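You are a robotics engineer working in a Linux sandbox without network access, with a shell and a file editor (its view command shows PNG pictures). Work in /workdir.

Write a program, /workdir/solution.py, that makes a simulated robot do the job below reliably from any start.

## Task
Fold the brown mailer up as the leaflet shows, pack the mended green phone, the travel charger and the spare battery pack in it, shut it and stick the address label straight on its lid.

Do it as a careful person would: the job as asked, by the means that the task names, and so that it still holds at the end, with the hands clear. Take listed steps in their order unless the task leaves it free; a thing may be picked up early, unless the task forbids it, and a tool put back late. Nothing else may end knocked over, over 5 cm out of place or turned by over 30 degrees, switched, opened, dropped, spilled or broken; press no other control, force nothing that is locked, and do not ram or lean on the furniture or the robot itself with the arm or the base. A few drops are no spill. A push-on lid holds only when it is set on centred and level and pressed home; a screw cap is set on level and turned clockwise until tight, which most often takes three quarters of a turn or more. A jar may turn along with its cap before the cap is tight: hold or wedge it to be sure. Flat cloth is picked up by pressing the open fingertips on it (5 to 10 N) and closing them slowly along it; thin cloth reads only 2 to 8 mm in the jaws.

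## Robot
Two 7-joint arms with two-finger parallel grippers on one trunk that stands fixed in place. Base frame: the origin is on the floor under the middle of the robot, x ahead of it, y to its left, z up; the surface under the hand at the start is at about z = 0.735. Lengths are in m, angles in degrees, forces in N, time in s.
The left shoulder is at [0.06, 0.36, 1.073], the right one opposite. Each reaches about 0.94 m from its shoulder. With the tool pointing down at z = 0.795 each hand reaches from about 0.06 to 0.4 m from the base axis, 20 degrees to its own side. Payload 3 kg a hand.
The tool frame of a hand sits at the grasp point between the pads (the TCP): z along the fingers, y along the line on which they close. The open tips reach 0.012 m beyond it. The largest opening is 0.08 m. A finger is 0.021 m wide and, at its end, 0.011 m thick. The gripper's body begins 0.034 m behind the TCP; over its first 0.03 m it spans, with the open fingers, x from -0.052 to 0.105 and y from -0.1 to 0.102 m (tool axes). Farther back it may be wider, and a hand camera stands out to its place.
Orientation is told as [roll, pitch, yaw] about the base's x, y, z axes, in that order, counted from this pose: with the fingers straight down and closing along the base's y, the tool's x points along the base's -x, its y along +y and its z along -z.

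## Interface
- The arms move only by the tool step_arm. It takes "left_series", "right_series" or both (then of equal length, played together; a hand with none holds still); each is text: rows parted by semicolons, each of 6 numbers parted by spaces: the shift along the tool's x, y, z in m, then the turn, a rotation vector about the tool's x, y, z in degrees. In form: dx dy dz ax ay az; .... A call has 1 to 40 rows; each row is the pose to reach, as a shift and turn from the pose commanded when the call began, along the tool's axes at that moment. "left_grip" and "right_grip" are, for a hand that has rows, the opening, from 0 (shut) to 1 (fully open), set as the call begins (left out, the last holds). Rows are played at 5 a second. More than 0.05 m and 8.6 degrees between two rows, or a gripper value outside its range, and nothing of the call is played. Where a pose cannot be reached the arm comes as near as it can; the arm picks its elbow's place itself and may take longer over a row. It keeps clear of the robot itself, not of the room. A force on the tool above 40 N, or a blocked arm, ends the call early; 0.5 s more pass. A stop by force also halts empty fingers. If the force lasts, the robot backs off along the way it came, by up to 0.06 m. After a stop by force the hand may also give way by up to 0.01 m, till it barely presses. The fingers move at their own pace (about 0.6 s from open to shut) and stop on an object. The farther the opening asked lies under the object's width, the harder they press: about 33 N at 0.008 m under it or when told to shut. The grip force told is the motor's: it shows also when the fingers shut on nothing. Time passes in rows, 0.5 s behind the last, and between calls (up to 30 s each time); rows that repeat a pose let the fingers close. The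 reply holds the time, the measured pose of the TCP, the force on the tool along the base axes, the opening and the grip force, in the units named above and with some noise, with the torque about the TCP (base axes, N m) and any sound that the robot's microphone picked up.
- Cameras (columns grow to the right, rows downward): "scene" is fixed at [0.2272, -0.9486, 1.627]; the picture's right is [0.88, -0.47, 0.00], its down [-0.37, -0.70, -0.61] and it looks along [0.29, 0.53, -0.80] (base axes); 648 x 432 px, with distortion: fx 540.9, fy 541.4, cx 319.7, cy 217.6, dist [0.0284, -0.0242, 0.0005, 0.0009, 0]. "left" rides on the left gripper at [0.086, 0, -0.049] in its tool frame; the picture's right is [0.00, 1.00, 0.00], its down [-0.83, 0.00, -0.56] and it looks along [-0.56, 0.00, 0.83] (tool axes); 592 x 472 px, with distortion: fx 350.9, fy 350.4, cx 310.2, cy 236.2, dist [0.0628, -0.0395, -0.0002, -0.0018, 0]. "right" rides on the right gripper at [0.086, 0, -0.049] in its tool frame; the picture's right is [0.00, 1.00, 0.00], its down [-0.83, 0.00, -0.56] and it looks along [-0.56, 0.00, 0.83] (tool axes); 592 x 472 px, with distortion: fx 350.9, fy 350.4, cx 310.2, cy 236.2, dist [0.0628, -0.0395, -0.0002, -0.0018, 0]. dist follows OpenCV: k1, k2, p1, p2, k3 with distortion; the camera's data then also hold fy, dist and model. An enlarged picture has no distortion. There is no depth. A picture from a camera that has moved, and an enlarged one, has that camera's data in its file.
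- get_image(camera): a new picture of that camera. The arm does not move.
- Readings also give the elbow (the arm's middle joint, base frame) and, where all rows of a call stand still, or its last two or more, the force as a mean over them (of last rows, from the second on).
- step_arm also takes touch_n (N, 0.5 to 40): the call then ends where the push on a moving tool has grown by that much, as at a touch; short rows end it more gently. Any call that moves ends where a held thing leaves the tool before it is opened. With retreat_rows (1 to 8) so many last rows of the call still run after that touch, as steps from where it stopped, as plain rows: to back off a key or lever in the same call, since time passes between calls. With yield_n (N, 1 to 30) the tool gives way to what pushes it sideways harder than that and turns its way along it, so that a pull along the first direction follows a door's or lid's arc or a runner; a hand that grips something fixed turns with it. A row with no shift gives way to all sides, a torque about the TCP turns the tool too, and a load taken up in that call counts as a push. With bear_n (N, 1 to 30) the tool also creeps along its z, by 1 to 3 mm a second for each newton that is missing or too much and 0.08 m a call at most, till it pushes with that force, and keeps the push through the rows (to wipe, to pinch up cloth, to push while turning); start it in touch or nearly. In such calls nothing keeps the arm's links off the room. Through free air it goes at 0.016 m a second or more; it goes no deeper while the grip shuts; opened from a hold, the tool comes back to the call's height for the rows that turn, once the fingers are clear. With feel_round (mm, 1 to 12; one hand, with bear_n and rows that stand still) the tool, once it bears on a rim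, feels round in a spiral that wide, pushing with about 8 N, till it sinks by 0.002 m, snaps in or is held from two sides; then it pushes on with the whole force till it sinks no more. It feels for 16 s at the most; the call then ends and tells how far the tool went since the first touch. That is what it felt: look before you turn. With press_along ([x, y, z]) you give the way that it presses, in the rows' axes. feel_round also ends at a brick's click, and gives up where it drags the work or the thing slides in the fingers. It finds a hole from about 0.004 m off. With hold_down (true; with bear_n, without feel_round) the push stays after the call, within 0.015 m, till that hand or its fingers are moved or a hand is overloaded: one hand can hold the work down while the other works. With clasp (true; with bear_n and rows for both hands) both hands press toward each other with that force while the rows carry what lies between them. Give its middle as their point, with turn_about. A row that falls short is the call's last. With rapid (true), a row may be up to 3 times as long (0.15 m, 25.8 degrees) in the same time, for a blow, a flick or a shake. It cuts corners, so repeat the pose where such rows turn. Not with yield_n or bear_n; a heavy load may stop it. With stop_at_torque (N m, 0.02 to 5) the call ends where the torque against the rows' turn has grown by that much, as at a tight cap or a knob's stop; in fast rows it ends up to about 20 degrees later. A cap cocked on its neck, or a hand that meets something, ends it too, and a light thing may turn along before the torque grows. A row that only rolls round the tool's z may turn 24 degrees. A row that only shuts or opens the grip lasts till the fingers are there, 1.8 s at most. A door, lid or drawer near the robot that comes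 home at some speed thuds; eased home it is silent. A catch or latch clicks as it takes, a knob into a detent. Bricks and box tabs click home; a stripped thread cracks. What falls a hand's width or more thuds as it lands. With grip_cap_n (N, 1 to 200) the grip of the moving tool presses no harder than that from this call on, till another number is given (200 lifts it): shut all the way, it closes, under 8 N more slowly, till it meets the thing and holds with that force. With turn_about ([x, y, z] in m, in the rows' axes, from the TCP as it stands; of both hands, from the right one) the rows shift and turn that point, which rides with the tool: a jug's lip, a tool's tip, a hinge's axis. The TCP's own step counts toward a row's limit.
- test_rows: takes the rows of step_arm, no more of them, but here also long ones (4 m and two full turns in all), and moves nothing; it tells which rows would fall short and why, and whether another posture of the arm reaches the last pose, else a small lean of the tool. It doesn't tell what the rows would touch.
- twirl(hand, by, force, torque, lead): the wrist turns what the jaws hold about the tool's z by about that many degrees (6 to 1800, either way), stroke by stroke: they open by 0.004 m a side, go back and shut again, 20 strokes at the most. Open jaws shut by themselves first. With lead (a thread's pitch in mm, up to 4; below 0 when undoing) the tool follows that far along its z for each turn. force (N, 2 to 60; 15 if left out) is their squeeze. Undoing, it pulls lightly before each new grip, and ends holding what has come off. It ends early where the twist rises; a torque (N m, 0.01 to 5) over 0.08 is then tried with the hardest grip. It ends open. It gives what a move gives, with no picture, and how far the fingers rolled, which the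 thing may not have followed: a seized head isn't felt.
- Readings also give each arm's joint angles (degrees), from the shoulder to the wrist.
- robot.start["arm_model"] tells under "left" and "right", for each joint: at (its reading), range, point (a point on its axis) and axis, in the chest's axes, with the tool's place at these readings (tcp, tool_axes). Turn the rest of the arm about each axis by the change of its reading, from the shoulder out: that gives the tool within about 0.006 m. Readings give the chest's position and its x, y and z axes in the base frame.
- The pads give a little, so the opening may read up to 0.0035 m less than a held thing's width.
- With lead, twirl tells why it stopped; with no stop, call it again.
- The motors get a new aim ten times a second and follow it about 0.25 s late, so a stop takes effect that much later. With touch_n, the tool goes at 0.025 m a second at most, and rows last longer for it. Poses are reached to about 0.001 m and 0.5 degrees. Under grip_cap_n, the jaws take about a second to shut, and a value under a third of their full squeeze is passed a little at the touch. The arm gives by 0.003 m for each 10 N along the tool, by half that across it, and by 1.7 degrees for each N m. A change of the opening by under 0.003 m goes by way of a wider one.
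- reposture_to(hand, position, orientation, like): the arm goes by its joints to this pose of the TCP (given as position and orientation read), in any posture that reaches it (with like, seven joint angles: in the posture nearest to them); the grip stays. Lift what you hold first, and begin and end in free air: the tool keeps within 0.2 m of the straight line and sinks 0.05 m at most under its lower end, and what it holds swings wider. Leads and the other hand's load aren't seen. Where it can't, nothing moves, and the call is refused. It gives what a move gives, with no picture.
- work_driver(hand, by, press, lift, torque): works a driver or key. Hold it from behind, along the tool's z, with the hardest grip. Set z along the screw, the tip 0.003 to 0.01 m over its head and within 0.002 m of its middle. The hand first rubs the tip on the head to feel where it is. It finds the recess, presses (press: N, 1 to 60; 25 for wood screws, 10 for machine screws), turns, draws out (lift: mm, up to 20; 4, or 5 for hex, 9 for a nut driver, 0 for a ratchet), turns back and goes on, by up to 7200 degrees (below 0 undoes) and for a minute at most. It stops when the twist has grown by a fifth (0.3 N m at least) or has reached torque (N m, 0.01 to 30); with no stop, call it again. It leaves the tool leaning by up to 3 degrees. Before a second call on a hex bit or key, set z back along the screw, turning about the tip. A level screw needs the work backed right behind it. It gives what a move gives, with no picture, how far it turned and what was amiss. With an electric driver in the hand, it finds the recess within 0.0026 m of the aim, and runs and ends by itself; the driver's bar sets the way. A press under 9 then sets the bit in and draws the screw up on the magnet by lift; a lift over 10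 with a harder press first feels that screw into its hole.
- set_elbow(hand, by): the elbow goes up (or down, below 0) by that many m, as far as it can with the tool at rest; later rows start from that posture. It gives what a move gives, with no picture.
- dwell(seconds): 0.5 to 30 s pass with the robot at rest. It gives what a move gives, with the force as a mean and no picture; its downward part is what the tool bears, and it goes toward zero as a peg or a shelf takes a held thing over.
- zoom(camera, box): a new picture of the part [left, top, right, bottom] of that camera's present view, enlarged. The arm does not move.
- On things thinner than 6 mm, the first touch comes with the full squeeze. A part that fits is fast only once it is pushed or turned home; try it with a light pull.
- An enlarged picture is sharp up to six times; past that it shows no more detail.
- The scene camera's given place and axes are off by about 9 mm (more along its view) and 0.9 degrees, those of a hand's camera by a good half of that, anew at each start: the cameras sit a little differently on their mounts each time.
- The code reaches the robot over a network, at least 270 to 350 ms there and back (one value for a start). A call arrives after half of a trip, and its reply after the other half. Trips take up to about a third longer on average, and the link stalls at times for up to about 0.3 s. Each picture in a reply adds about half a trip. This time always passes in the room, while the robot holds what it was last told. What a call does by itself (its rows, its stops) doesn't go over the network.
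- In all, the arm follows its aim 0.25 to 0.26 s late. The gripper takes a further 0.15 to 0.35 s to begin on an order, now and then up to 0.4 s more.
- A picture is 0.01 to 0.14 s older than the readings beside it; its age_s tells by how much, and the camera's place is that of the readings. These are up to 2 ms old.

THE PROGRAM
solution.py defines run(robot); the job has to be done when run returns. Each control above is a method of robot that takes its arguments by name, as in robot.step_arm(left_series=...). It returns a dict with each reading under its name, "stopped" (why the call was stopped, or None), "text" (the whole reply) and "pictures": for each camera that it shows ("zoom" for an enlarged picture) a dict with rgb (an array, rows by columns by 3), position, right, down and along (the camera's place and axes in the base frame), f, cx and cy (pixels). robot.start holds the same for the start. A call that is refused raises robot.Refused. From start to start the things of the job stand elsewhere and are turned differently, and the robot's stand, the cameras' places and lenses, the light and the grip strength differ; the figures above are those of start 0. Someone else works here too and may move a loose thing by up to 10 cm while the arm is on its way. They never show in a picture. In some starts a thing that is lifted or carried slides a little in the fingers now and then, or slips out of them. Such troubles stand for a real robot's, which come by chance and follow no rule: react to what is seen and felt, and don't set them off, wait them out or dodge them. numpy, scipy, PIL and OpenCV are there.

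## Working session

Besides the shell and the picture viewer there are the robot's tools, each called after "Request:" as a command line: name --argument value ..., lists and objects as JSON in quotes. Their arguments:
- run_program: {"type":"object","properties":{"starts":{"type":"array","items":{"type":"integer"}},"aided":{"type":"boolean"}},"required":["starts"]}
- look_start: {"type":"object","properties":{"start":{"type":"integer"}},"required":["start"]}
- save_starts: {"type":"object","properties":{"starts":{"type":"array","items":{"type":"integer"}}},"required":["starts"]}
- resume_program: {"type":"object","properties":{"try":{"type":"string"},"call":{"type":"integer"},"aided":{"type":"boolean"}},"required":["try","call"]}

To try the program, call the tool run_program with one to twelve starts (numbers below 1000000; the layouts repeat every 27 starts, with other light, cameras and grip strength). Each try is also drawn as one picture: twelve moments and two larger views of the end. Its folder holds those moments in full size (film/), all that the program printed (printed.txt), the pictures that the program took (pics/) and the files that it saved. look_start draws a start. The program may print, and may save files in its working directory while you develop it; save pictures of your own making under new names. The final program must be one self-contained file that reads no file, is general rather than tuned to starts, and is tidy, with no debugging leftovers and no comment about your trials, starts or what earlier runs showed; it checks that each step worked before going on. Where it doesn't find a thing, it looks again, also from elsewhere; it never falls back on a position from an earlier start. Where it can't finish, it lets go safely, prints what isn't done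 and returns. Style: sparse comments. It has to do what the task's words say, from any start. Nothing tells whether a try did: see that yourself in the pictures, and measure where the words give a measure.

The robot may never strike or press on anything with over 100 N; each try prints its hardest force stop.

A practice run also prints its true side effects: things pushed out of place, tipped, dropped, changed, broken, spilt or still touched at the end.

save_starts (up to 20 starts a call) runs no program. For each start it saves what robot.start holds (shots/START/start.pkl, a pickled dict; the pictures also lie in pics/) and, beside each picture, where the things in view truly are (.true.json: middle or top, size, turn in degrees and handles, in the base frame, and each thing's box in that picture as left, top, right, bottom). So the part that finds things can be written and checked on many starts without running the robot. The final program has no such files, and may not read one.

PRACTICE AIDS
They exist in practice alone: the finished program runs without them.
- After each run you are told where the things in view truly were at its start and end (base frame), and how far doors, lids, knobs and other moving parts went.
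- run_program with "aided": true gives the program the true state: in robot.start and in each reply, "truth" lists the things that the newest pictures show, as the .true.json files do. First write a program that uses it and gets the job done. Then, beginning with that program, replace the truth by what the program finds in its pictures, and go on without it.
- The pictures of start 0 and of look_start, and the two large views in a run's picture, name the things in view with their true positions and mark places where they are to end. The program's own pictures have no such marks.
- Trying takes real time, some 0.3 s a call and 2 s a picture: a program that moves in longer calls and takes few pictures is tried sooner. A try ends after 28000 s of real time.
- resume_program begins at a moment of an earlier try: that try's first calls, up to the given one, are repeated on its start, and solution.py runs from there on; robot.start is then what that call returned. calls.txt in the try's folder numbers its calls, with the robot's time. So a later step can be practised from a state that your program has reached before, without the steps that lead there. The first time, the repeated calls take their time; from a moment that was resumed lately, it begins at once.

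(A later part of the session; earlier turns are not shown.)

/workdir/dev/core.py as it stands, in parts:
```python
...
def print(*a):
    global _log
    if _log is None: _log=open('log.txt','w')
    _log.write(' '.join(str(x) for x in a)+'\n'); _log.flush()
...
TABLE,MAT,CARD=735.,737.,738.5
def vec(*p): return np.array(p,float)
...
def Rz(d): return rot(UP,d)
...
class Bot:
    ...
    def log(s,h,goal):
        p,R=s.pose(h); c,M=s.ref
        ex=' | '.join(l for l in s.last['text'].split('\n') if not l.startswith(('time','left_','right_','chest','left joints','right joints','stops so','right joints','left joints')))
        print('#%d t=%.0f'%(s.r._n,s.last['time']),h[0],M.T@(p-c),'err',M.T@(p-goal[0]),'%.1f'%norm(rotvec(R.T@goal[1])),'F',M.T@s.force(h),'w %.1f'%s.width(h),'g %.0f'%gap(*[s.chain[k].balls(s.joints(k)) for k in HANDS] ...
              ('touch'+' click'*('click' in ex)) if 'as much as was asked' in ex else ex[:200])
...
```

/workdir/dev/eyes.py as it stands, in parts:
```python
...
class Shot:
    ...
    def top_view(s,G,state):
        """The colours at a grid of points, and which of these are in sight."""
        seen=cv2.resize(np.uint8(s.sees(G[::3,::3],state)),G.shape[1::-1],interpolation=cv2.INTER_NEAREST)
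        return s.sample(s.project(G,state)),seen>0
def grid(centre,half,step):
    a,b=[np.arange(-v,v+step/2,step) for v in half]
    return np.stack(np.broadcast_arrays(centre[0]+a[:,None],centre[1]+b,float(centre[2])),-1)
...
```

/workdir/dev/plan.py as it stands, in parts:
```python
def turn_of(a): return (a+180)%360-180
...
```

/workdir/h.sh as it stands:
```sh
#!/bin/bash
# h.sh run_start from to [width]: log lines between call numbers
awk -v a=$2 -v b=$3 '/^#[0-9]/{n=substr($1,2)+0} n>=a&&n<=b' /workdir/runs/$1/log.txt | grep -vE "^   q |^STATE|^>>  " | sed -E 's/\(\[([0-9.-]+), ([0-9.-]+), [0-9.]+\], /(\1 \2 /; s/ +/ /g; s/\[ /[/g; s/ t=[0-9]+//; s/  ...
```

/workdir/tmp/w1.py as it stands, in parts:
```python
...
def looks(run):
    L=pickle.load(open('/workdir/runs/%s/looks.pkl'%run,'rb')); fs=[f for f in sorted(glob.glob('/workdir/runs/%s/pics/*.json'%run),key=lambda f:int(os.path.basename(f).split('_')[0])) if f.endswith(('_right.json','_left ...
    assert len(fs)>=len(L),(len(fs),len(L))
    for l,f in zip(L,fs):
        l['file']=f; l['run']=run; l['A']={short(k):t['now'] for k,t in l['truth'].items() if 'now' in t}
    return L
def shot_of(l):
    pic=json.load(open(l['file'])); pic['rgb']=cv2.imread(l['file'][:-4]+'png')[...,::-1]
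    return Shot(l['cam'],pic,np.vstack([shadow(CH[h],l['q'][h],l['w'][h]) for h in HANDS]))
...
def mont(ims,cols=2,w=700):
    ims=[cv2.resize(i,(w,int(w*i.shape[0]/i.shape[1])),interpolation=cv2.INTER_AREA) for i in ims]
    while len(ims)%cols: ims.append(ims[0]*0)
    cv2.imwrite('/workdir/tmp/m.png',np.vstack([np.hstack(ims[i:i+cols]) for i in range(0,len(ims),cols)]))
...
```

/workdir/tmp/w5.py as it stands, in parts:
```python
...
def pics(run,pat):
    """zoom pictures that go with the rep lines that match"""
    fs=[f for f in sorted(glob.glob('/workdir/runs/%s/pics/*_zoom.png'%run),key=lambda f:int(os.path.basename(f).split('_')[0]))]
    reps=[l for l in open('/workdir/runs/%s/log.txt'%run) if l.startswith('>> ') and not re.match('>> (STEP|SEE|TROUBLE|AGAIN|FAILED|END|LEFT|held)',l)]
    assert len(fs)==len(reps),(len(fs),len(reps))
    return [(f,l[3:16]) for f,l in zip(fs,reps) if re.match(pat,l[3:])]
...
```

View /workdir/tmp/m.png

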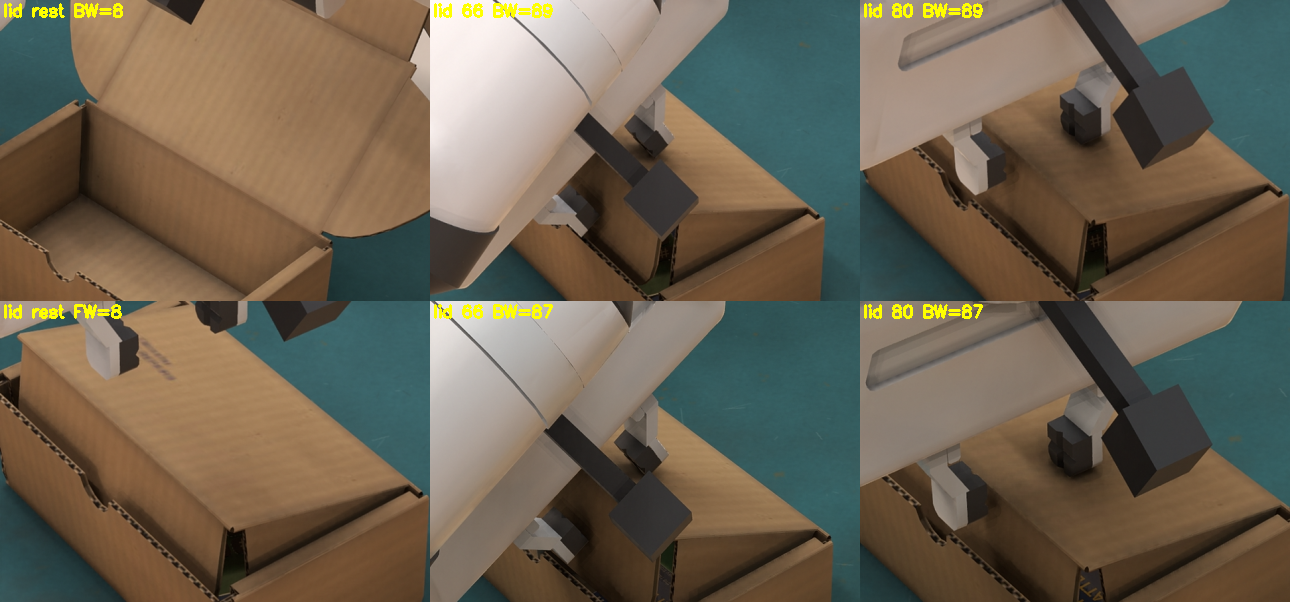

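```bash
cd /workdir; for s in 6 13 18; do grep -A1 "packed phone" runs/093_start$s/log.txt | tail -1; done; cd tmp; cat > w6.py <<'E'
from w1 import *
ims=[]
for s in(1,9,5,7):
    run='093_start%d'%s; log=open('/workdir/runs/%s/log.txt'%run).read(); part=log[:log.index('STEP shutting')]
    import re; n=int(re.findall(r'^#(\d+)',part,re.M)[-1]); L=looks(run); l=[l for l in L if l['n']>=n][0]; sh=shot_of(l); b=l['box']
    G_=vec(b['x'],b['y'],CARD)+grid((0,0,36),(105,65),.4)@Rz(b['yaw']).T
    im=np.uint8(np.clip(sh.top_view(G_,b)[0]*330,0,255)).transpose(1,0,2)[::-1,:,::-1].copy(); ims.append(im)
    if s==1: print({k:(t.get('size'),t.get('handles')) for k,t in l['truth'].items() if 'mailer' not in k})
mont(ims,2,520)
E
python3 w6.py
```

```text
   item phone [ 542.6 -340.1    0. ] ([0.545, -0.343, 0.768], -176.0, 4)
   item phone [ 540.5 -339.     0. ] ([0.541, -0.34, 0.768], 6.0, 4)
   item phone [ 516.9 -340.2    0. ] ([0.517, -0.34, 0.769], -175.0, 4)
{'mended green phone': ([0.048, 0.112, 0.016], None), 'travel charger': ([0.036, 0.061, 0.021], None), 'spare battery pack': ([0.044, 0.062, 0.017], None), 'address label': ([0.062, 0.08, 0.0], None)}
```

View /workdir/tmp/m.png

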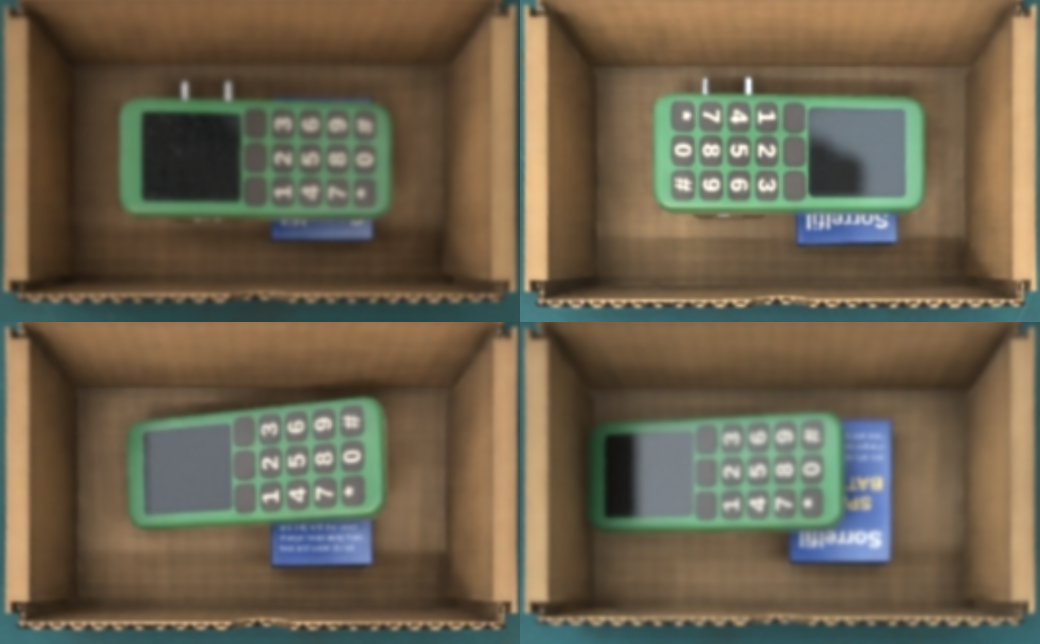

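```bash
cd /workdir/tmp; cat > w7.py <<'E'
from w1 import *
for s in(1,9,6,13,18):
    L=looks('093_start%d'%s); out=[]
    for l in L:
        T=l['truth']
        if 'mended green phone' in T and T['mended green phone']['centre'][2]>.755 and 'brown mailer' in T:
            m=T['brown mailer']; M=Rz(m['yaw']); p=T['mended green phone']
            out.append('#%d %s %d'%(l['n'],(M.T@(np.array(p['centre'])-m['centre'])*1000).round().astype(int),turn_of(p['yaw']-m['yaw'])))
    print(s,out)
E
python3 w7.py; cd ..; awk '/STEP shutting/{f=1} /^>> lid 45/{if(f)exit} f' runs/093_start1/log.txt | grep -E "^#|^>> [a-z]" | awk '/^>>/{print $2,$3; next} {match($0,/F \[[^]]*\]/); f=substr($0,RSTART+3,RLENGTH-4); split(f,a," "); if(a[1]^2+a[2]^2+a[3]^2>16 || /held/) print substr($0,1,150)}' | sed -E 's/ +/ /g' | tr '\n' '|' | cut -c1-2500
```

```text
1 ['#650 [-1  1 31] 90', '#654 [-1  1 31] 90', '#663 [-2  0 30] 84', '#704 [ -4 -14  31] 72', '#730 [ -1 -12  31] 74', '#744 [  0 -13  31] 81', '#748 [  0 -13  31] 81', '#751 [  0 -13  31] 81', '#756 [  0 -13  31] 81']
9 ['#508 [ 4  4 30] -90', '#512 [ 4  4 30] -90', '#523 [ 6 29 29] -90', '#564 [ 5 26 26] -90', '#591 [ 6 26 25] -90', '#595 [ 6 26 25] -90', '#598 [ 6 26 25] -90', '#643 [ 6 26 24] -90']
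6 ['#540 [ 1  7 30] -91', '#544 [ 1  7 30] -91', '#553 [-1  1 29] -94', '#594 [-2 -4 30] -95', '#622 [-2 -4 30] -96', '#626 [-2 -4 30] -96', '#629 [-2 -4 30] -96', '#634 [-2 -4 30] -96']
13 ['#608 [-1  6 30] 91', '#612 [-1  6 30] 91', '#621 [-2  2 31] 91', '#662 [-4 -8 31] 88', '#689 [ -6 -10  31] 83', '#693 [ -6 -10  31] 83', '#696 [ -6 -10  31] 83', '#748 [ -9 -10  31] 77']
18 ['#500 [ 0  5 31] -90', '#504 [ 0  5 31] -90', '#513 [-2  0 31] -94', '#554 [-6 -9 30] -105', '#581 [ -5 -10  31] -104', '#585 [ -5 -10  31] -104', '#588 [ -5 -10  31] -104', '#593 [ -5 -10  31] -104']
#658 t=1476 r [121.1 98.6 105.4] err [1.1 0.4 2.3] 0.9 F [ 0.2 -0.4 2.1] w 16.9 g 503 stopped in row 3 (right hand): the held thing left the tool; t|wing held|wing held|wing turned|wing free|wing pushed|wing squeezed|wing turned|wing free|wing pushed|wing squeezed|wing rest|#709 t=1586 r [ 25.6 33.8 149.9] err [0.6 0. 1.4] 0.3 F [-0.3 -1.2 4.5] w 40.8 g 46 |flap folded|wing rest|lid 24|
```

```bash
cd /workdir; ./h.sh 093_start16 293 306 190 | tail -9; echo; ./h.sh 093_start2 486 497 190 | tail -8; echo; ./h.sh 093_start3 183 207 130 | tail -14; echo; ./h.sh 093_start0 90 97 200 | tail -5; echo; ./h.sh 093_start13 388 395 150 | tail -4; echo;  ./h.sh 093_start10 362 372 150 | tail -6
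```

```text
#297 r [-71.2 -10.1 60.9] err [2.3 -0.1 3.9] 0.5 F [3. -0.1 11.8] w 44.0 
#298 r [-70.9 -12.1 55.1] err [2.6 -2.1 10.1] 1.1 F [3.1 3.9 23.3] w 44.1 
#300 r [-86.9 -10.8 44.3] err [3.1 -0.8 -0.5] 0.2 F [4.3 0.1 -0.1] w 8.4 
#301 r [-87.4 -11.6 38.1] err [2.6 -1.6 10.3] 1.2 F [6.2 1.3 25.1] w 9.1 heard: click
#302 r [-87.4 -12.2 37.2] err [2.6 -2.2 12.2] 1.9 F [4.4 7.6 31.7] w 9.2 
#303 r [-88.6 -11.7 38.7] err [1.4 -1.7 2.9] 0.6 F [3.7 -1.1 8.2] w 15.1 
#304 r [-88.6 -13.2 36.4] err [1.4 -3.2 10.6] 2.1 F [2.3 4.7 28.6] w 15.1 
#305 r [-82.5 -29.3 83.2] err [7.5 8.1 -17.8] 0.7 F [0.6 0.1 0.7] w 15.1 stopped in row 2 (left hand): the force on the tool passed its limit at 40 N (the readings are from after the stop); 
>> TROUBLE stopped in row 2 (left hand): the force on the tool passed its limit at 40 N (the readings are from after the stop); the commanded pose is now the measured one

#490 r [89.4 -9.3 30.3] err [-0.6 0.7 12.2] 0.8 F [0.8 -2.2 6.1] w 17.0 touch
#491 r [92.4 -10.9 36.5] err [2.4 -0.9 -0.6] 0.7 F [6. 1.1 0.1] w 9.0 
#492 r [92.9 -9.9 30. ] err [2.9 0.1 9.9] 0.5 F [4.9 -5.9 20.6] w 9.2 heard: click
#493 r [93. -9.8 28.9] err [3. 0.2 12.8] 0.6 F [5.3 -5.1 26.9] w 9.2 
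#494 r [89.9 -9.7 30.6] err [-0.1 0.3 2.5] 0.3 F [1.8 -0. 2.7] w 15.5 
#495 r [90. -9.9 28.2] err [-0. 0.1 10.1] 0.8 F [2.5 -5.2 21.6] w 15.4 
#496 r [88.9 -12.5 34.4] err [-1.1 3.1 -63.6] 0.9 F [-0.3 0.7 0.8] w 15.3 stopped in row 2 (left hand): the force on the tool passed its limit at 40 N (the readings are from after the stop);
>> TROUBLE stopped in row 2 (left hand): the force on the tool passed its limit at 40 N (the readings are from after the stop); the commanded pose is now the measured one

 wall 141.3
#200 r [-14.8 17.7 45.5] err [0.2 4.5 12.5] 0.8 F [6.8 14.9 32.1] w 0.1 
 wall 143.8
#201 r [-12.8 110.3 46.6] err [2.2 -2.7 -12.8] 1.0 F [-0.3 -1.3 0.8] w 0.1 
#202 l [170.4 -1.7 22.5] err [1.4 -1.9 -15.8] 0.8 F [-0.1 -0.4 0.4] w 60.4 
#203 l [176.2 3.4 79.4] err [1.2 3.4 -0.6] 0.1 F [-0.7 0.1 0. ] w 60.4 
#206 r [-13.8 110.2 276.5] err [1.2 -2.9 -13.5] 1.0 F [0.2 -0.6 -0.4] w 0.1 
 support 0.75 221
 support 0.74 233
 support 0.74 233
 support 0.74 233
>> = BW=12 FW=70 L=88 LFE=-10 LLW=-13 RLW=-11 TF=20 (0.592 -0.228 161.0, 0)
>> SEE WRONG inspect #209 [590.8 -228.8] 160.5 err [0.4 0.4] -0.5 BW=32/12 FW=70/70 L=2/88
>> AGAIN raising the back wall

#94 r [100. 229.7 13.1] err [8.9 -2.3 13. ] 0.9 F [8.6 -0.8 31.4] w 0.0 
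#95 r [62.8 239.4 13.1] err [11.6 -2. 13. ] 1.1 F [16.6 -3.7 24.1] w 0.0 
#96 r [101.8 228.5 13.1] err [11.3 -3.5 14.1] 1.1 F [14.4 -5.7 31.9] w 0.0 
#97 r [101.7 229.1 13.6] err [11.3 -2.9 15.7] 1.1 F [13.9 -5.4 38.6] w 14.3 stopped in row 3 (right hand): the force on the tool passed its limit at 42 N (the readings are from after the stop); the co
>> TROUBLE stopped in row 3 (right hand): the force on the tool passed its limit at 42 N (the readings are from after the stop); the commanded pose is now the measured one

#392 r [113.8 -19.5 21.4] err [1.4 -0.6 -0.3] 0.3 F [2.9 1. -0.3] w 0.0 
#394 r [110.7 -26.9 45.6] err [13.3 -0.8 4.3] 0.3 F [27. -0.5 5.6] w 0.0 
#395 r [107.7 -26.9 46.8] err [41.9 5. 5.5] 0.5 F [0.4 -0.8 0.1] w 0.0 stopped in row 5 (right hand): the force on the tool passed its limit at 44 N (
>> TROUBLE stopped in row 5 (right hand): the force on the tool passed its limit at 44 N (the readings are from after the stop); the commanded pose is

[array([-103.6, 45.7, 123.9, 148.3, -39.8, 67.4, 48.2]), array([-91.7, 10.8, 59.5, 161.4, -67. , -4.7, -66.2])]
#371 r [32.9 -99.4 119.8] err [0. 0. -170.2] 0.0 F [0.4 0.4 -0.8] w 53.5 right hand out of reach, approached as far as the arm can: row 1 (row 1: the 
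[array([-103.6, 45.7, 123.9, 148.3, -39.8, 67.4, 48.2]), array([-91.7, 10.8, 59.5, 161.4, -67. , -4.7, -66.2])]
#372 r [32.9 -99.5 119.8] err [-0. -0.1 -170.2] 0.0 F [0.7 -0.8 0.5] w 53.5 right hand out of reach, approached as far as the arm can: row 1 (row 1: t
[array([-103.6, 45.7, 123.9, 148.3, -39.8, 67.4, 48.2]), array([-91.7, 10.8, 59.5, 161.4, -67. , -4.7, -66.2])]
>> FAILED out of reach
```

```bash
cd /workdir; ls; wc -l dev/*.py | tail -40; cat mk.sh
```

```text
__pycache__
data
dev
dry.py
g.sh
h.sh
l.sh
l2.sh
m.py
mk.sh
pics
runs
shots
solution.py
start0
tmp
    49 dev/arm.py
     1 dev/armdata.py
   178 dev/core.py
    46 dev/debug.py
     1 dev/e0.py
    33 dev/e1.py
    22 dev/e10.py
    33 dev/e11.py
    15 dev/e12.py
    30 dev/e13.py
    48 dev/e14.py
    20 dev/e15.py
    49 dev/e16.py
    28 dev/e17.py
    29 dev/e18.py
    50 dev/e19.py
    27 dev/e2.py
     6 dev/e20.py
    24 dev/e21.py
    27 dev/e22.py
    44 dev/e23.py
    11 dev/e24.py
    32 dev/e25.py
     1 dev/e26.py
    11 dev/e27.py
    42 dev/e3.py
    15 dev/e4.py
    44 dev/e5.py
    40 dev/e6.py
    42 dev/e7.py
    33 dev/e8.py
    33 dev/e9.py
   183 dev/eyes.py
   299 dev/fold.py
   308 dev/job.py
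    91 dev/kin.py
   108 dev/lib.py
    43 dev/model.py
    33 dev/plan.py
  2129 total
#!/bin/bash
# mk.sh eNN [dry-start]
cd /workdir; cat dev/core.py dev/arm.py dev/armdata.py dev/model.py dev/eyes.py dev/plan.py dev/fold.py dev/job.py dev/debug.py dev/$1.py > solution.py
if [ -n "$2" ]; then OMP_NUM_THREADS=1 python3 dry.py $2; fi
```

```bash
cd /workdir; cat dev/core.py dev/arm.py dev/model.py
```

```text
import numpy as np, cv2, time, pickle, itertools
from scipy.spatial.transform import Rotation as Rot
np.set_printoptions(precision=1,suppress=True,linewidth=200)
_log=None
def print(*a):
    global _log
    if _log is None: _log=open('log.txt','w')
    _log.write(' '.join(str(x) for x in a)+'\n'); _log.flush()
def short(k): return ''.join(w[0] for w in k.replace('brown mailer ','').split()).upper()
R0=np.diag([-1.,1.,-1.])
X,Y,UP=np.eye(3)
TABLE,MAT,CARD=735.,737.,738.5
def vec(*p): return np.array(p,float)
HANDS=('left','right')
OTHER=dict(left='right',right='left')
class Trouble(Exception): pass
def sin(a): return np.sin(np.radians(a))
def cos(a): return np.cos(np.radians(a))
def norm(v): return float(np.linalg.norm(v))
def rpy2R(o): return Rot.from_euler('xyz',o,degrees=True).as_matrix()@R0
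def R2rpy(R): return Rot.from_matrix(R@R0.T).as_euler('xyz',degrees=True)
def unit(v):
    v=np.array(v,float); return v/norm(v)
def rot(axis,deg): return Rot.from_rotvec(unit(axis)*deg,degrees=True).as_matrix()
def Rz(d): return rot(UP,d)
def rotvec(R): return Rot.from_matrix(R).as_rotvec(degrees=True)
def frame(z,x=None,y=None):
    z=unit(z)
    if x is not None:
        x=np.array(x,float); x=unit(x-z*(x@z)); return np.c_[x,np.cross(z,x),z]
    y=np.array(y,float); y=unit(y-z*(y@z)); return np.c_[np.cross(y,z),y,z]
def interp(a,b,step=40,ang=8):
    rv=rotvec(a[1].T@b[1])
    n=int(max(1,np.ceil(norm(b[0]-a[0])/step),np.ceil(norm(rv)/ang)))
    return [(a[0]+(b[0]-a[0])*k/n,a[1]@Rot.from_rotvec(rv*k/n,degrees=True).as_matrix()) for k in range(1,n+1)]
class Bot:
    """All lengths in mm."""
    def __init__(s,robot):
        s.r=robot; s.last=robot.start; s.ref=(np.zeros(3),np.eye(3)); s.truth={}; s.sounds=''; s.stale=set()
        s.offset={h:np.zeros(3) for h in HANDS}; s.cmd={h:s.pose(h) for h in HANDS}
        s.chain={h:Chain((robot.start.get('arm_model') or ARM)[h],np.array(robot.start['chest position'])) for h in HANDS}
    def posture(s,h,path,other=None):
        """Joint angles at the first pose from which the arm follows the path with the most room."""
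        ch=s.chain[h]; found=[]; now=s.joints(h)
        if other is None: other=s.chain[OTHER[h]].balls(s.joints(OTHER[h]))
        fine=[w for a,b in zip(path,path[1:]) for w in interp(a,b,60,15)]
        for q7 in (-45,-150,60):
            q0=np.array([42,12,0,110,0,58,q7] if h=='left' else [-10,10,0,120,0,50,q7],float)
            for w in interp(ch.fk(q0)[:2],path[0],80,25): q0,e=ch.ik(*w,q0,n=5,out=20)
            for out in (20,0,40):
                q=ch.ik(*path[0],ch.ik(*path[0],q0,n=15,out=out)[0])[0]
                if any(norm(q-f[1])<8 for f in found): continue
                score=99; r=q
                for w in [path[0]]+fine:
                    r,e=ch.ik(*w,r,n=10)
                    room=np.minimum(r-ch.lim[:,0],ch.lim[:,1]-r).min()
                    score=min(score,min(room,20)-10*max(0,e-.5),gap(ch.balls(r),other)-35)
                found.append((score-.004*np.abs(q-now).sum()-max(0,abs(q[4])-110)/6,q))
        return sorted(found,key=lambda f:-f[0])
    def swing(s,h,p,R,q):
        try: s.last=s.r.reposture_to(hand=h,position=[float(v)/1000 for v in p+s.offset[h]],orientation=[float(v) for v in R2rpy(R)],like=[float(v) for v in q])
        except s.r.Refused as e: print('   refused',q,e); return False
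        s.cmd[h]=(np.array(p,float),R); s.stale.discard(h); s.log(h,s.cmd[h]); print('   q',q,s.joints(h))
        if s.last['stopped']: s.sync(h); raise Trouble(s.last['stopped'])
        return True
    def fly(s,h,path):
        """Goes to the first pose of the path in the best posture for it; over the top where the direct way is tight."""
        p,R=path[0]; ch=s.chain[h]; found=[q for score,q in s.posture(h,path) if score>-25][:3]
        if not found: raise Trouble('out of reach')
        for q in found:
            room=[s.room(ch.balls(v)) for v in np.linspace(s.joints(h),q,12)]
            if min(room)>min(25,room[0]-3,room[-1]-3) and s.swing(h,p,R,q): return
            print('   detour',np.array(room))
            def above(p): return vec(*(p[:2]+np.clip(vec(480,-300 if h=='right' else 50)-p[:2],-90,90)),max(p[2],1100))
            s.go(h,above(s.cmd[h][0]),soft=True)
            if s.swing(h,above(p),R,ch.ik(above(p),R,q)[0]):
                if not s.swing(h,p,R,q): s.go(h,p,R)
                return
        s.go(h,p,R)
    def pose(s,h): return np.array(s.last[h+'_position'])*1000-s.offset[h],rpy2R(s.last[h+'_orientation'])
    def force(s,h): return np.array(s.last.get(h+'_mean force',s.last[h+'_force']))
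    def width(s,h): return s.last[h+'_gripper_width']*1000
    def joints(s,h): return np.array(s.last[h+'_joint angles'])
    def heard(s,what): return what in s.sounds
    def sync(s,h): s.cmd[h]=s.pose(h)
    def rows(s,h,poses):
        p0,Ra=s.cmd[h]
        return ';'.join(' '.join('%.5f'%v for v in np.r_[Ra.T@(p-p0)/1000,rotvec(Ra.T@R)]) for p,R in poses)
    def log(s,h,goal):
        p,R=s.pose(h); c,M=s.ref
        ex=' | '.join(l for l in s.last['text'].split('\n') if not l.startswith(('time','left_','right_','chest','left joints','right joints','stops so','right joints','left joints')))
        print('#%d t=%.0f'%(s.r._n,s.last['time']),h[0],M.T@(p-c),'err',M.T@(p-goal[0]),'%.1f'%norm(rotvec(R.T@goal[1])),'F',M.T@s.force(h),'w %.1f'%s.width(h),'g %.0f'%gap(*[s.chain[k].balls(s.joints(k)) for k in HANDS]),
              ('touch'+' click'*('click' in ex)) if 'as much as was asked' in ex else ex[:200])
    def play(s,paths,grip={},soft=False,loose=False,**kw):
        for attempt in range(12*loose):
            (h,v),=paths.items(); s.play(paths,grip,True,**kw)
            if 'held thing left' not in(s.last['stopped'] or ''):
                if s.last['stopped'] and not soft: raise Trouble(s.last['stopped'])
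                return s.last
            p=s.pose(h)[0]; i=int(np.argmin([norm(w[0]-p) for w in v]))
            paths={h:interp(s.cmd[h],v[i])+v[i+1:]}
            if grip.get(h) is None or abs(grip[h]-s.width(h))<3.5: grip={}
        n=max(len(v) for v in paths.values())
        paths={h:v+[v[-1]]*(n-len(v)) for h,v in paths.items()}
        for i in range(0,n,40):
            a={h+'_series':s.rows(h,v[i:i+40]) for h,v in paths.items()}
            if i==0: a.update({h+'_grip':min(1,g/80) for h,g in grip.items() if g is not None})
            old=dict(s.cmd)
            s.last=s.r.step_arm(**a,**kw); s.sounds+=' '.join(l for l in s.last['text'].split('\n') if 'heard' in l)
            for h,v in paths.items():
                goal=s.cmd[h]=v[i:i+40][-1]; p=s.pose(h)[0]
                s.log(h,goal)
                if s.last['stopped']:
                    line=[old[h]]+v[i:i+40]
                    fine=[q for u,w in zip(line,line[1:]) for q in interp(u,w,.1,.2)]+[old[h]]
                    s.cmd[h]=min(fine,key=lambda q:norm(q[0]-p))
                    if 'as much as was asked' not in s.last['text']: s.sync(h); s.stale.add(h)
                elif h in s.stale and norm(s.force(h))<2 and norm(goal[0]-old[h][0])>30: s.sync(h); s.stale.discard(h)
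                elif 'bear_n' in kw:
                    d=old[h][1]@np.array(kw.get('press_along',[0,0,1.]))
                    s.cmd[h]=(goal[0]+d*(d@(p-goal[0])),goal[1])
            if 'out of reach' in s.last['text']:
                for h in paths: s.sync(h)
                print([s.joints(h) for h in HANDS])
                if not soft: raise Trouble('out of reach')
            if s.last['stopped']:
                if not soft and 'as much as was asked' not in s.last['text']: raise Trouble(s.last['stopped'])
                break
        return s.last
    def via(s,h,poses,grip=None,step=40,ang=8,hold=0,**kw):
        path=[];cur=s.cmd[h]
        for q in poses:
            q=(np.array(q[0],float),q[1]); path+=interp(cur,q,step,ang); cur=q
        return s.play({h:path+[path[-1]]*hold},{h:grip},**kw)
    def go(s,h,p,R=None,**kw): return s.via(h,[(p,s.cmd[h][1] if R is None else R)],**kw)
    def shift(s,h,d,**kw): return s.go(h,s.cmd[h][0]+d,**kw)
    def exact(s,h,p,R=None,tol=.6,n=2,**kw):
        R=s.cmd[h][1] if R is None else R
        s.go(h,p,R,hold=1,**kw)
        for i in range(n):
            if norm(s.pose(h)[0]-p)<tol: break
            s.sync(h); s.go(h,p,R,hold=1)
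        s.sync(h)
    def touch(s,h,d,force=2,step=1):
        return bool(s.shift(h,d,touch_n=force,step=step,soft=True)['stopped'])
    def pic(s,cam,box=None,show=False):
        r=s.r.get_image(camera=cam) if box is None else s.r.zoom(camera=cam,box=[float(v) for v in box])
        if 'truth' in r:
            s.truth={t['name']:t for t in r['truth']}; s.pic_n=s.r._n
            if show: print('  pic #%d'%s.r._n,cam,' '.join('%s=%.0f'%(short(k),t['now']) for k,t in sorted(s.truth.items()) if 'now' in t),[(t['centre'],t['yaw'],t['tilt']) for k,t in s.truth.items() if k=='brown mailer'])
        return list(r['pictures'].values())[0]
def project(pic,P):
    R=np.array([pic['right'],pic['down'],pic['along']]);q=(np.array(P)-np.array(pic['position'])*1000)@R.T
    z=np.maximum(q[...,2],1);x=q[...,0]/z;y=q[...,1]/z
    if pic.get('dist') is not None:
        k1,k2,p1,p2,k3=pic['dist'];r2=np.minimum(x*x+y*y,1.6);g=1+k1*r2+k2*r2**2+k3*r2**3
        x,y=x*g+2*p1*x*y+p2*(r2+2*x*x),y*g+p1*(r2+2*y*y)+2*p2*x*y
    return np.stack([pic['f']*x+pic['cx'],pic.get('fy',pic['f'])*y+pic['cy']],-1)
def zoom_at(b,cam,ref,P,half):
    u,v=project(ref,P); H,W=ref['rgb'].shape[:2]; hh=half*H/W
    u=np.clip(u,half,W-half); v=np.clip(v,hh,H-hh)
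    return b.pic(cam,[u-half,v-hh,u+half,v+hh])
def blank_pose(truth):
    piv={'back wall':(0,51.3),'front wall':(0,-51.3)}
    T={t['name']:t for t in truth}; m=T['brown mailer']
    flat=all(abs(t.get('now',0))<2 for t in truth)
    if flat: piv.update({'lid':(0,112.2),'tuck flap':(0,212.2)})
    for n,g in(('left',-1),('right',1)):
        piv.update({n+' outer wall':(g*93.3,0)})
        if flat: piv.update({n+' back ear':(g*90,82.7),n+' front ear':(g*90,-82.7),n+' inner wall':(g*161.1,0),n+' wall top':(g*154.4,0),n+' lid wing':(g*82,160.7)})
    A=[(0,0)];B=[m['centre'][:2]]
    for k,v in piv.items():
        if 'brown mailer '+k in T: A.append(v);B.append(T['brown mailer '+k]['pivot'][:2])
    A=np.array(A);B=np.array(B)*1000
    a=(A-A.mean(0))@[1,1j];bb=(B-B.mean(0))@[1,1j]
    yaw=np.degrees(np.angle((bb*a.conj()).sum())) if len(A)>3 else m['yaw']
    M=Rz(yaw); c=B.mean(0)-M[:2,:2]@A.mean(0)
    return np.r_[c,738.5],M
def skew(a): return np.array([[0,-a[2],a[1]],[a[2],0,-a[0]],[-a[1],a[0],0]])
HAND_BALLS=np.array([(0,y,-52,19) for y in np.linspace(-84,84,9)]+[(0,y*.93,-78,26 if abs(y)>50 else 32) for y in np.linspace(-84,84,9)]
    +[(0,0,-115,46),(0,0,-140,46),(0,0,-170,46),(0,-62,-120,28),(0,62,-120,28),(92,0,-58,22),(68,0,-75,12),(48,0,-90,12),(-40,0,-52,22),(-40,0,-66,22)])
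class Chain:
    def __init__(s,model,chest):
        s.at=np.array(model['at']);s.lim=np.array(model['range'])
        s.pt=(np.array(model['point'])+chest)*1000;s.ax=np.array([unit(a) for a in model['axis']])
        s.p=(np.array(model['tcp'])+chest)*1000;s.R=np.array(model['tool_axes']).T
        s.K=[skew(a) for a in s.ax];s.KK=[k@k for k in s.K]
    def fk(s,q):
        R=np.eye(3);t=np.zeros(3);P=np.empty((7,3));A=np.empty((7,3))
        for i,d in enumerate(np.radians(q-s.at)):
            P[i]=R@s.pt[i]+t;A[i]=R@s.ax[i]
            R=R@(np.eye(3)+np.sin(d)*s.K[i]+(1-np.cos(d))*s.KK[i]);t=P[i]-R@s.pt[i]
        return R@s.p+t,R@s.R,P,A
    def ik(s,p,R,q,n=40,out=None):
        q=np.array(q,float);lo=s.lim[:,0]+2;hi=s.lim[:,1]-2
        for i in range(n):
            pp,RR,P,A=s.fk(q)
            e=np.r_[p-pp,300*np.radians(rotvec(R@RR.T))]
            J=np.vstack([np.cross(A,pp-P).T,300*A.T])
            if out is not None:
                side=unit(np.cross(UP,P[4]-P[0]))*np.sign(P[0,1])
                e=np.r_[e,.3*(sin(out)*norm(np.cross(unit(P[4]-P[0]),P[3]-P[0]))-side@(P[3]-P[0]))]
                J=np.vstack([J,.3*np.r_[np.cross(A[:3],P[3]-P[:3])@side,0,0,0,0]])
            if norm(e)<.2: break
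            d=J.T@np.linalg.solve(J@J.T+100*np.eye(len(e)),e)
            stuck=((q<=lo)&(d<0))|((q>=hi)&(d>0))
            if stuck.any():
                J[:,stuck]=0;d=J.T@np.linalg.solve(J@J.T+100*np.eye(len(e)),e)
            d=np.degrees(d);d*=min(1,15/np.abs(d).max())
            q=np.clip(q+d,lo,hi)
        return q,norm(e[:6])
    def balls(s,q):
        p,R,P,A=s.fk(q)
        w=P[5];z=R[:,2];k=p-z*207
        ex=[(w,55),(k,50),(k-z*35,50),((w+k)/2,50)]
        up=-A[4] if A[4]@(w-P[3])>0 else A[4]
        side=-A[5]*np.sign(P[0,1])
        ex+=[(w+side*75,55),(w+side*82+up*70,42),(w+side*68+up*140,42),(w-side*15,52)]
        ex+=[(w+up*d,60) for d in(200,260,320)]+[(P[3]+A[3]*d,62) for d in(-60,0,60)]
        return np.vstack([np.c_[p+HAND_BALLS[:,:3]@R.T,HAND_BALLS[:,3]],[np.r_[a,r] for a,r in ex]])
def gap(a,b): return (np.linalg.norm(a[:,None,:3]-b[None,:,:3],axis=2)-a[:,None,3]-b[None,:,3]).min()
def shadow(chain,q,width):
    """Balls that cover all that an arm can hide from a camera."""
    p,R,P,A=chain.fk(q)
    fingers=np.array([(0,g*(width/2+y),z,r) for g in(-1,1) for y,z,r in((6,4,11),(9,-8,13),(16,-22,15),(20,-34,16))])
    upper=[np.r_[P[1]+(P[3]-P[1])*k,75] for k in(0,.25,.5,.75)]+[np.r_[P[1]-UP*d,85] for d in(100,200,300)]
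    return np.vstack([chain.balls(q),np.c_[p+fingers[:,:3]@R.T,fingers[:,3]],upper])
def _panels():
    P={'B':(None,None,None,[(-93.2,-51.3),(93.2,-51.3),(93.2,51.3),(-93.2,51.3)])}
    P['FW']=('B',(0,-51.3),(-1,0),[(-89.8,-51.3),(-89.8,-111.7),(-10.5,-111.7),(-8,-104.5),(0,-101.2),(8,-104.5),(10.5,-111.7),(89.8,-111.7),(89.8,-51.3)])
    P['BW']=('B',(0,51.3),(1,0),[(89.8,51.3),(89.8,112.2),(-89.8,112.2),(-89.8,51.3)])
    P['L']=('BW',(0,112.2),(1,0),[(82.4,112.2),(82.4,212.2),(-82.4,212.2),(-82.4,112.2)])
    P['TF']=('L',(0,212.2),(1,0),[(77.2,212.2),(77.2,245),(75,254),(69,262),(62,265),(54,266.2),(-54,266.2),(-62,265),(-69,262),(-75,254),(-77.2,245),(-77.2,212.2)])
    for n,g in(('L',-1),('R',1)):
        m=lambda pts:[(g*x,y) for x,y in pts]
        ear=[(90,55),(133,55),(136.8,58.5),(136.8,94.7),(111.5,108.7),(90,109.8)]
        P[n+'FE']=('FW',(g*90,0),(0,-g),m([(x,-y) for x,y in ear]))
        P[n+'BE']=('BW',(g*90,0),(0,-g),m(ear))
        P[n+'OW']=('B',(g*93.2,0),(0,-g),m([(93.2,-51.3),(99,-52.8),(154.4,-52.8),(154.4,52.8),(99,52.8),(93.2,51.3)]))
        P[n+'WT']=(n+'OW',(g*154.4,0),(0,-g),m([(154.4,-48.7),(161.1,-48.7),(161.1,48.7),(154.4,48.7)]))
        P[n+'IW']=(n+'WT',(g*161.1,0),(0,-g),m([(161.1,-48.7),(219.3,-45.7),(219.3,-10),(222.3,-9.5),(222.3,9.5),(219.3,10),(219.3,45.7),(161.1,48.7)]))
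        P[n+'LW']=('L',(g*82,0),(0,-g),m([(82,114),(91.5,116),(103.8,122),(115.8,132.7),(125.6,144.6),(133.6,156.7),(133.6,186.7),(82,205.2)]))
    return P
PANELS=_panels()
def panel_frames(ang):
    F={}
    for k,(par,piv,ax,pts) in PANELS.items():
        if par is None: F[k]=(np.eye(3),np.zeros(3));continue
        R,t=F[par];Q=rot([*ax,0],ang.get(k,0));p=np.array([*piv,0.])
        F[k]=(R@Q,t+R@(p-Q@p))
    return F
def panel_cloud(ang,step=4):
    out={}
    for k,(R,t) in panel_frames(ang).items():
        pts=np.array(PANELS[k][3],np.float32);lo=pts.min(0);hi=pts.max(0)
        G=[(x,y) for x in np.arange(lo[0],hi[0],step) for y in np.arange(lo[1],hi[1],step) if cv2.pointPolygonTest(pts,(float(x),float(y)),False)>0]
        for a,b in zip(pts,np.roll(pts,1,0)): G+=list(np.linspace(a,b,int(np.linalg.norm(a-b)/step*2)+2))
        G=np.array(G);out[k]=np.c_[G,np.zeros(len(G))]@R.T+t
    return out
def box_dist(q,lo,hi):
    d=np.maximum(np.array(lo)-q,q-np.array(hi));return np.linalg.norm(np.maximum(d,0),axis=1)+np.minimum(d.max(1),0)
def hand_dist(p,R,w,pts):
    """mm, same frame; distances to fingers, body, camera"""
    q=(pts-p)@R;f=np.c_[q[:,0],np.abs(q[:,1])-w/2,q[:,2]]
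    fin=np.minimum(box_dist(f,(-10.5,0,-8),(10.5,11.5,12)),box_dist(f-np.c_[0*f[:,0],np.clip((-8-f[:,2])*.55,0,15),0*f[:,0]],(-10.5,0,-34),(10.5,11.5,-8)))
    body=np.minimum(box_dist(q,(-21,-102,-60),(21,102,-34)),box_dist(q,(-32,-102,-100),(32,102,-55)))
    body=np.minimum(body,box_dist(q,(-46,-90,-200),(46,46,-100)))
    body=np.minimum(body,box_dist(q,(-52,-18,-77),(-20,18,-40)))
    cam=np.minimum(box_dist((q-[93,0,-59])@rot([0,1,0],-34),(-13,-13,-13),(13,13,13)),box_dist((q-[55,0,-85])@rot([0,1,0],-34),(-40,-7,-5),(40,7,5)))
    return fin.min(),body.min(),cam.min()
```

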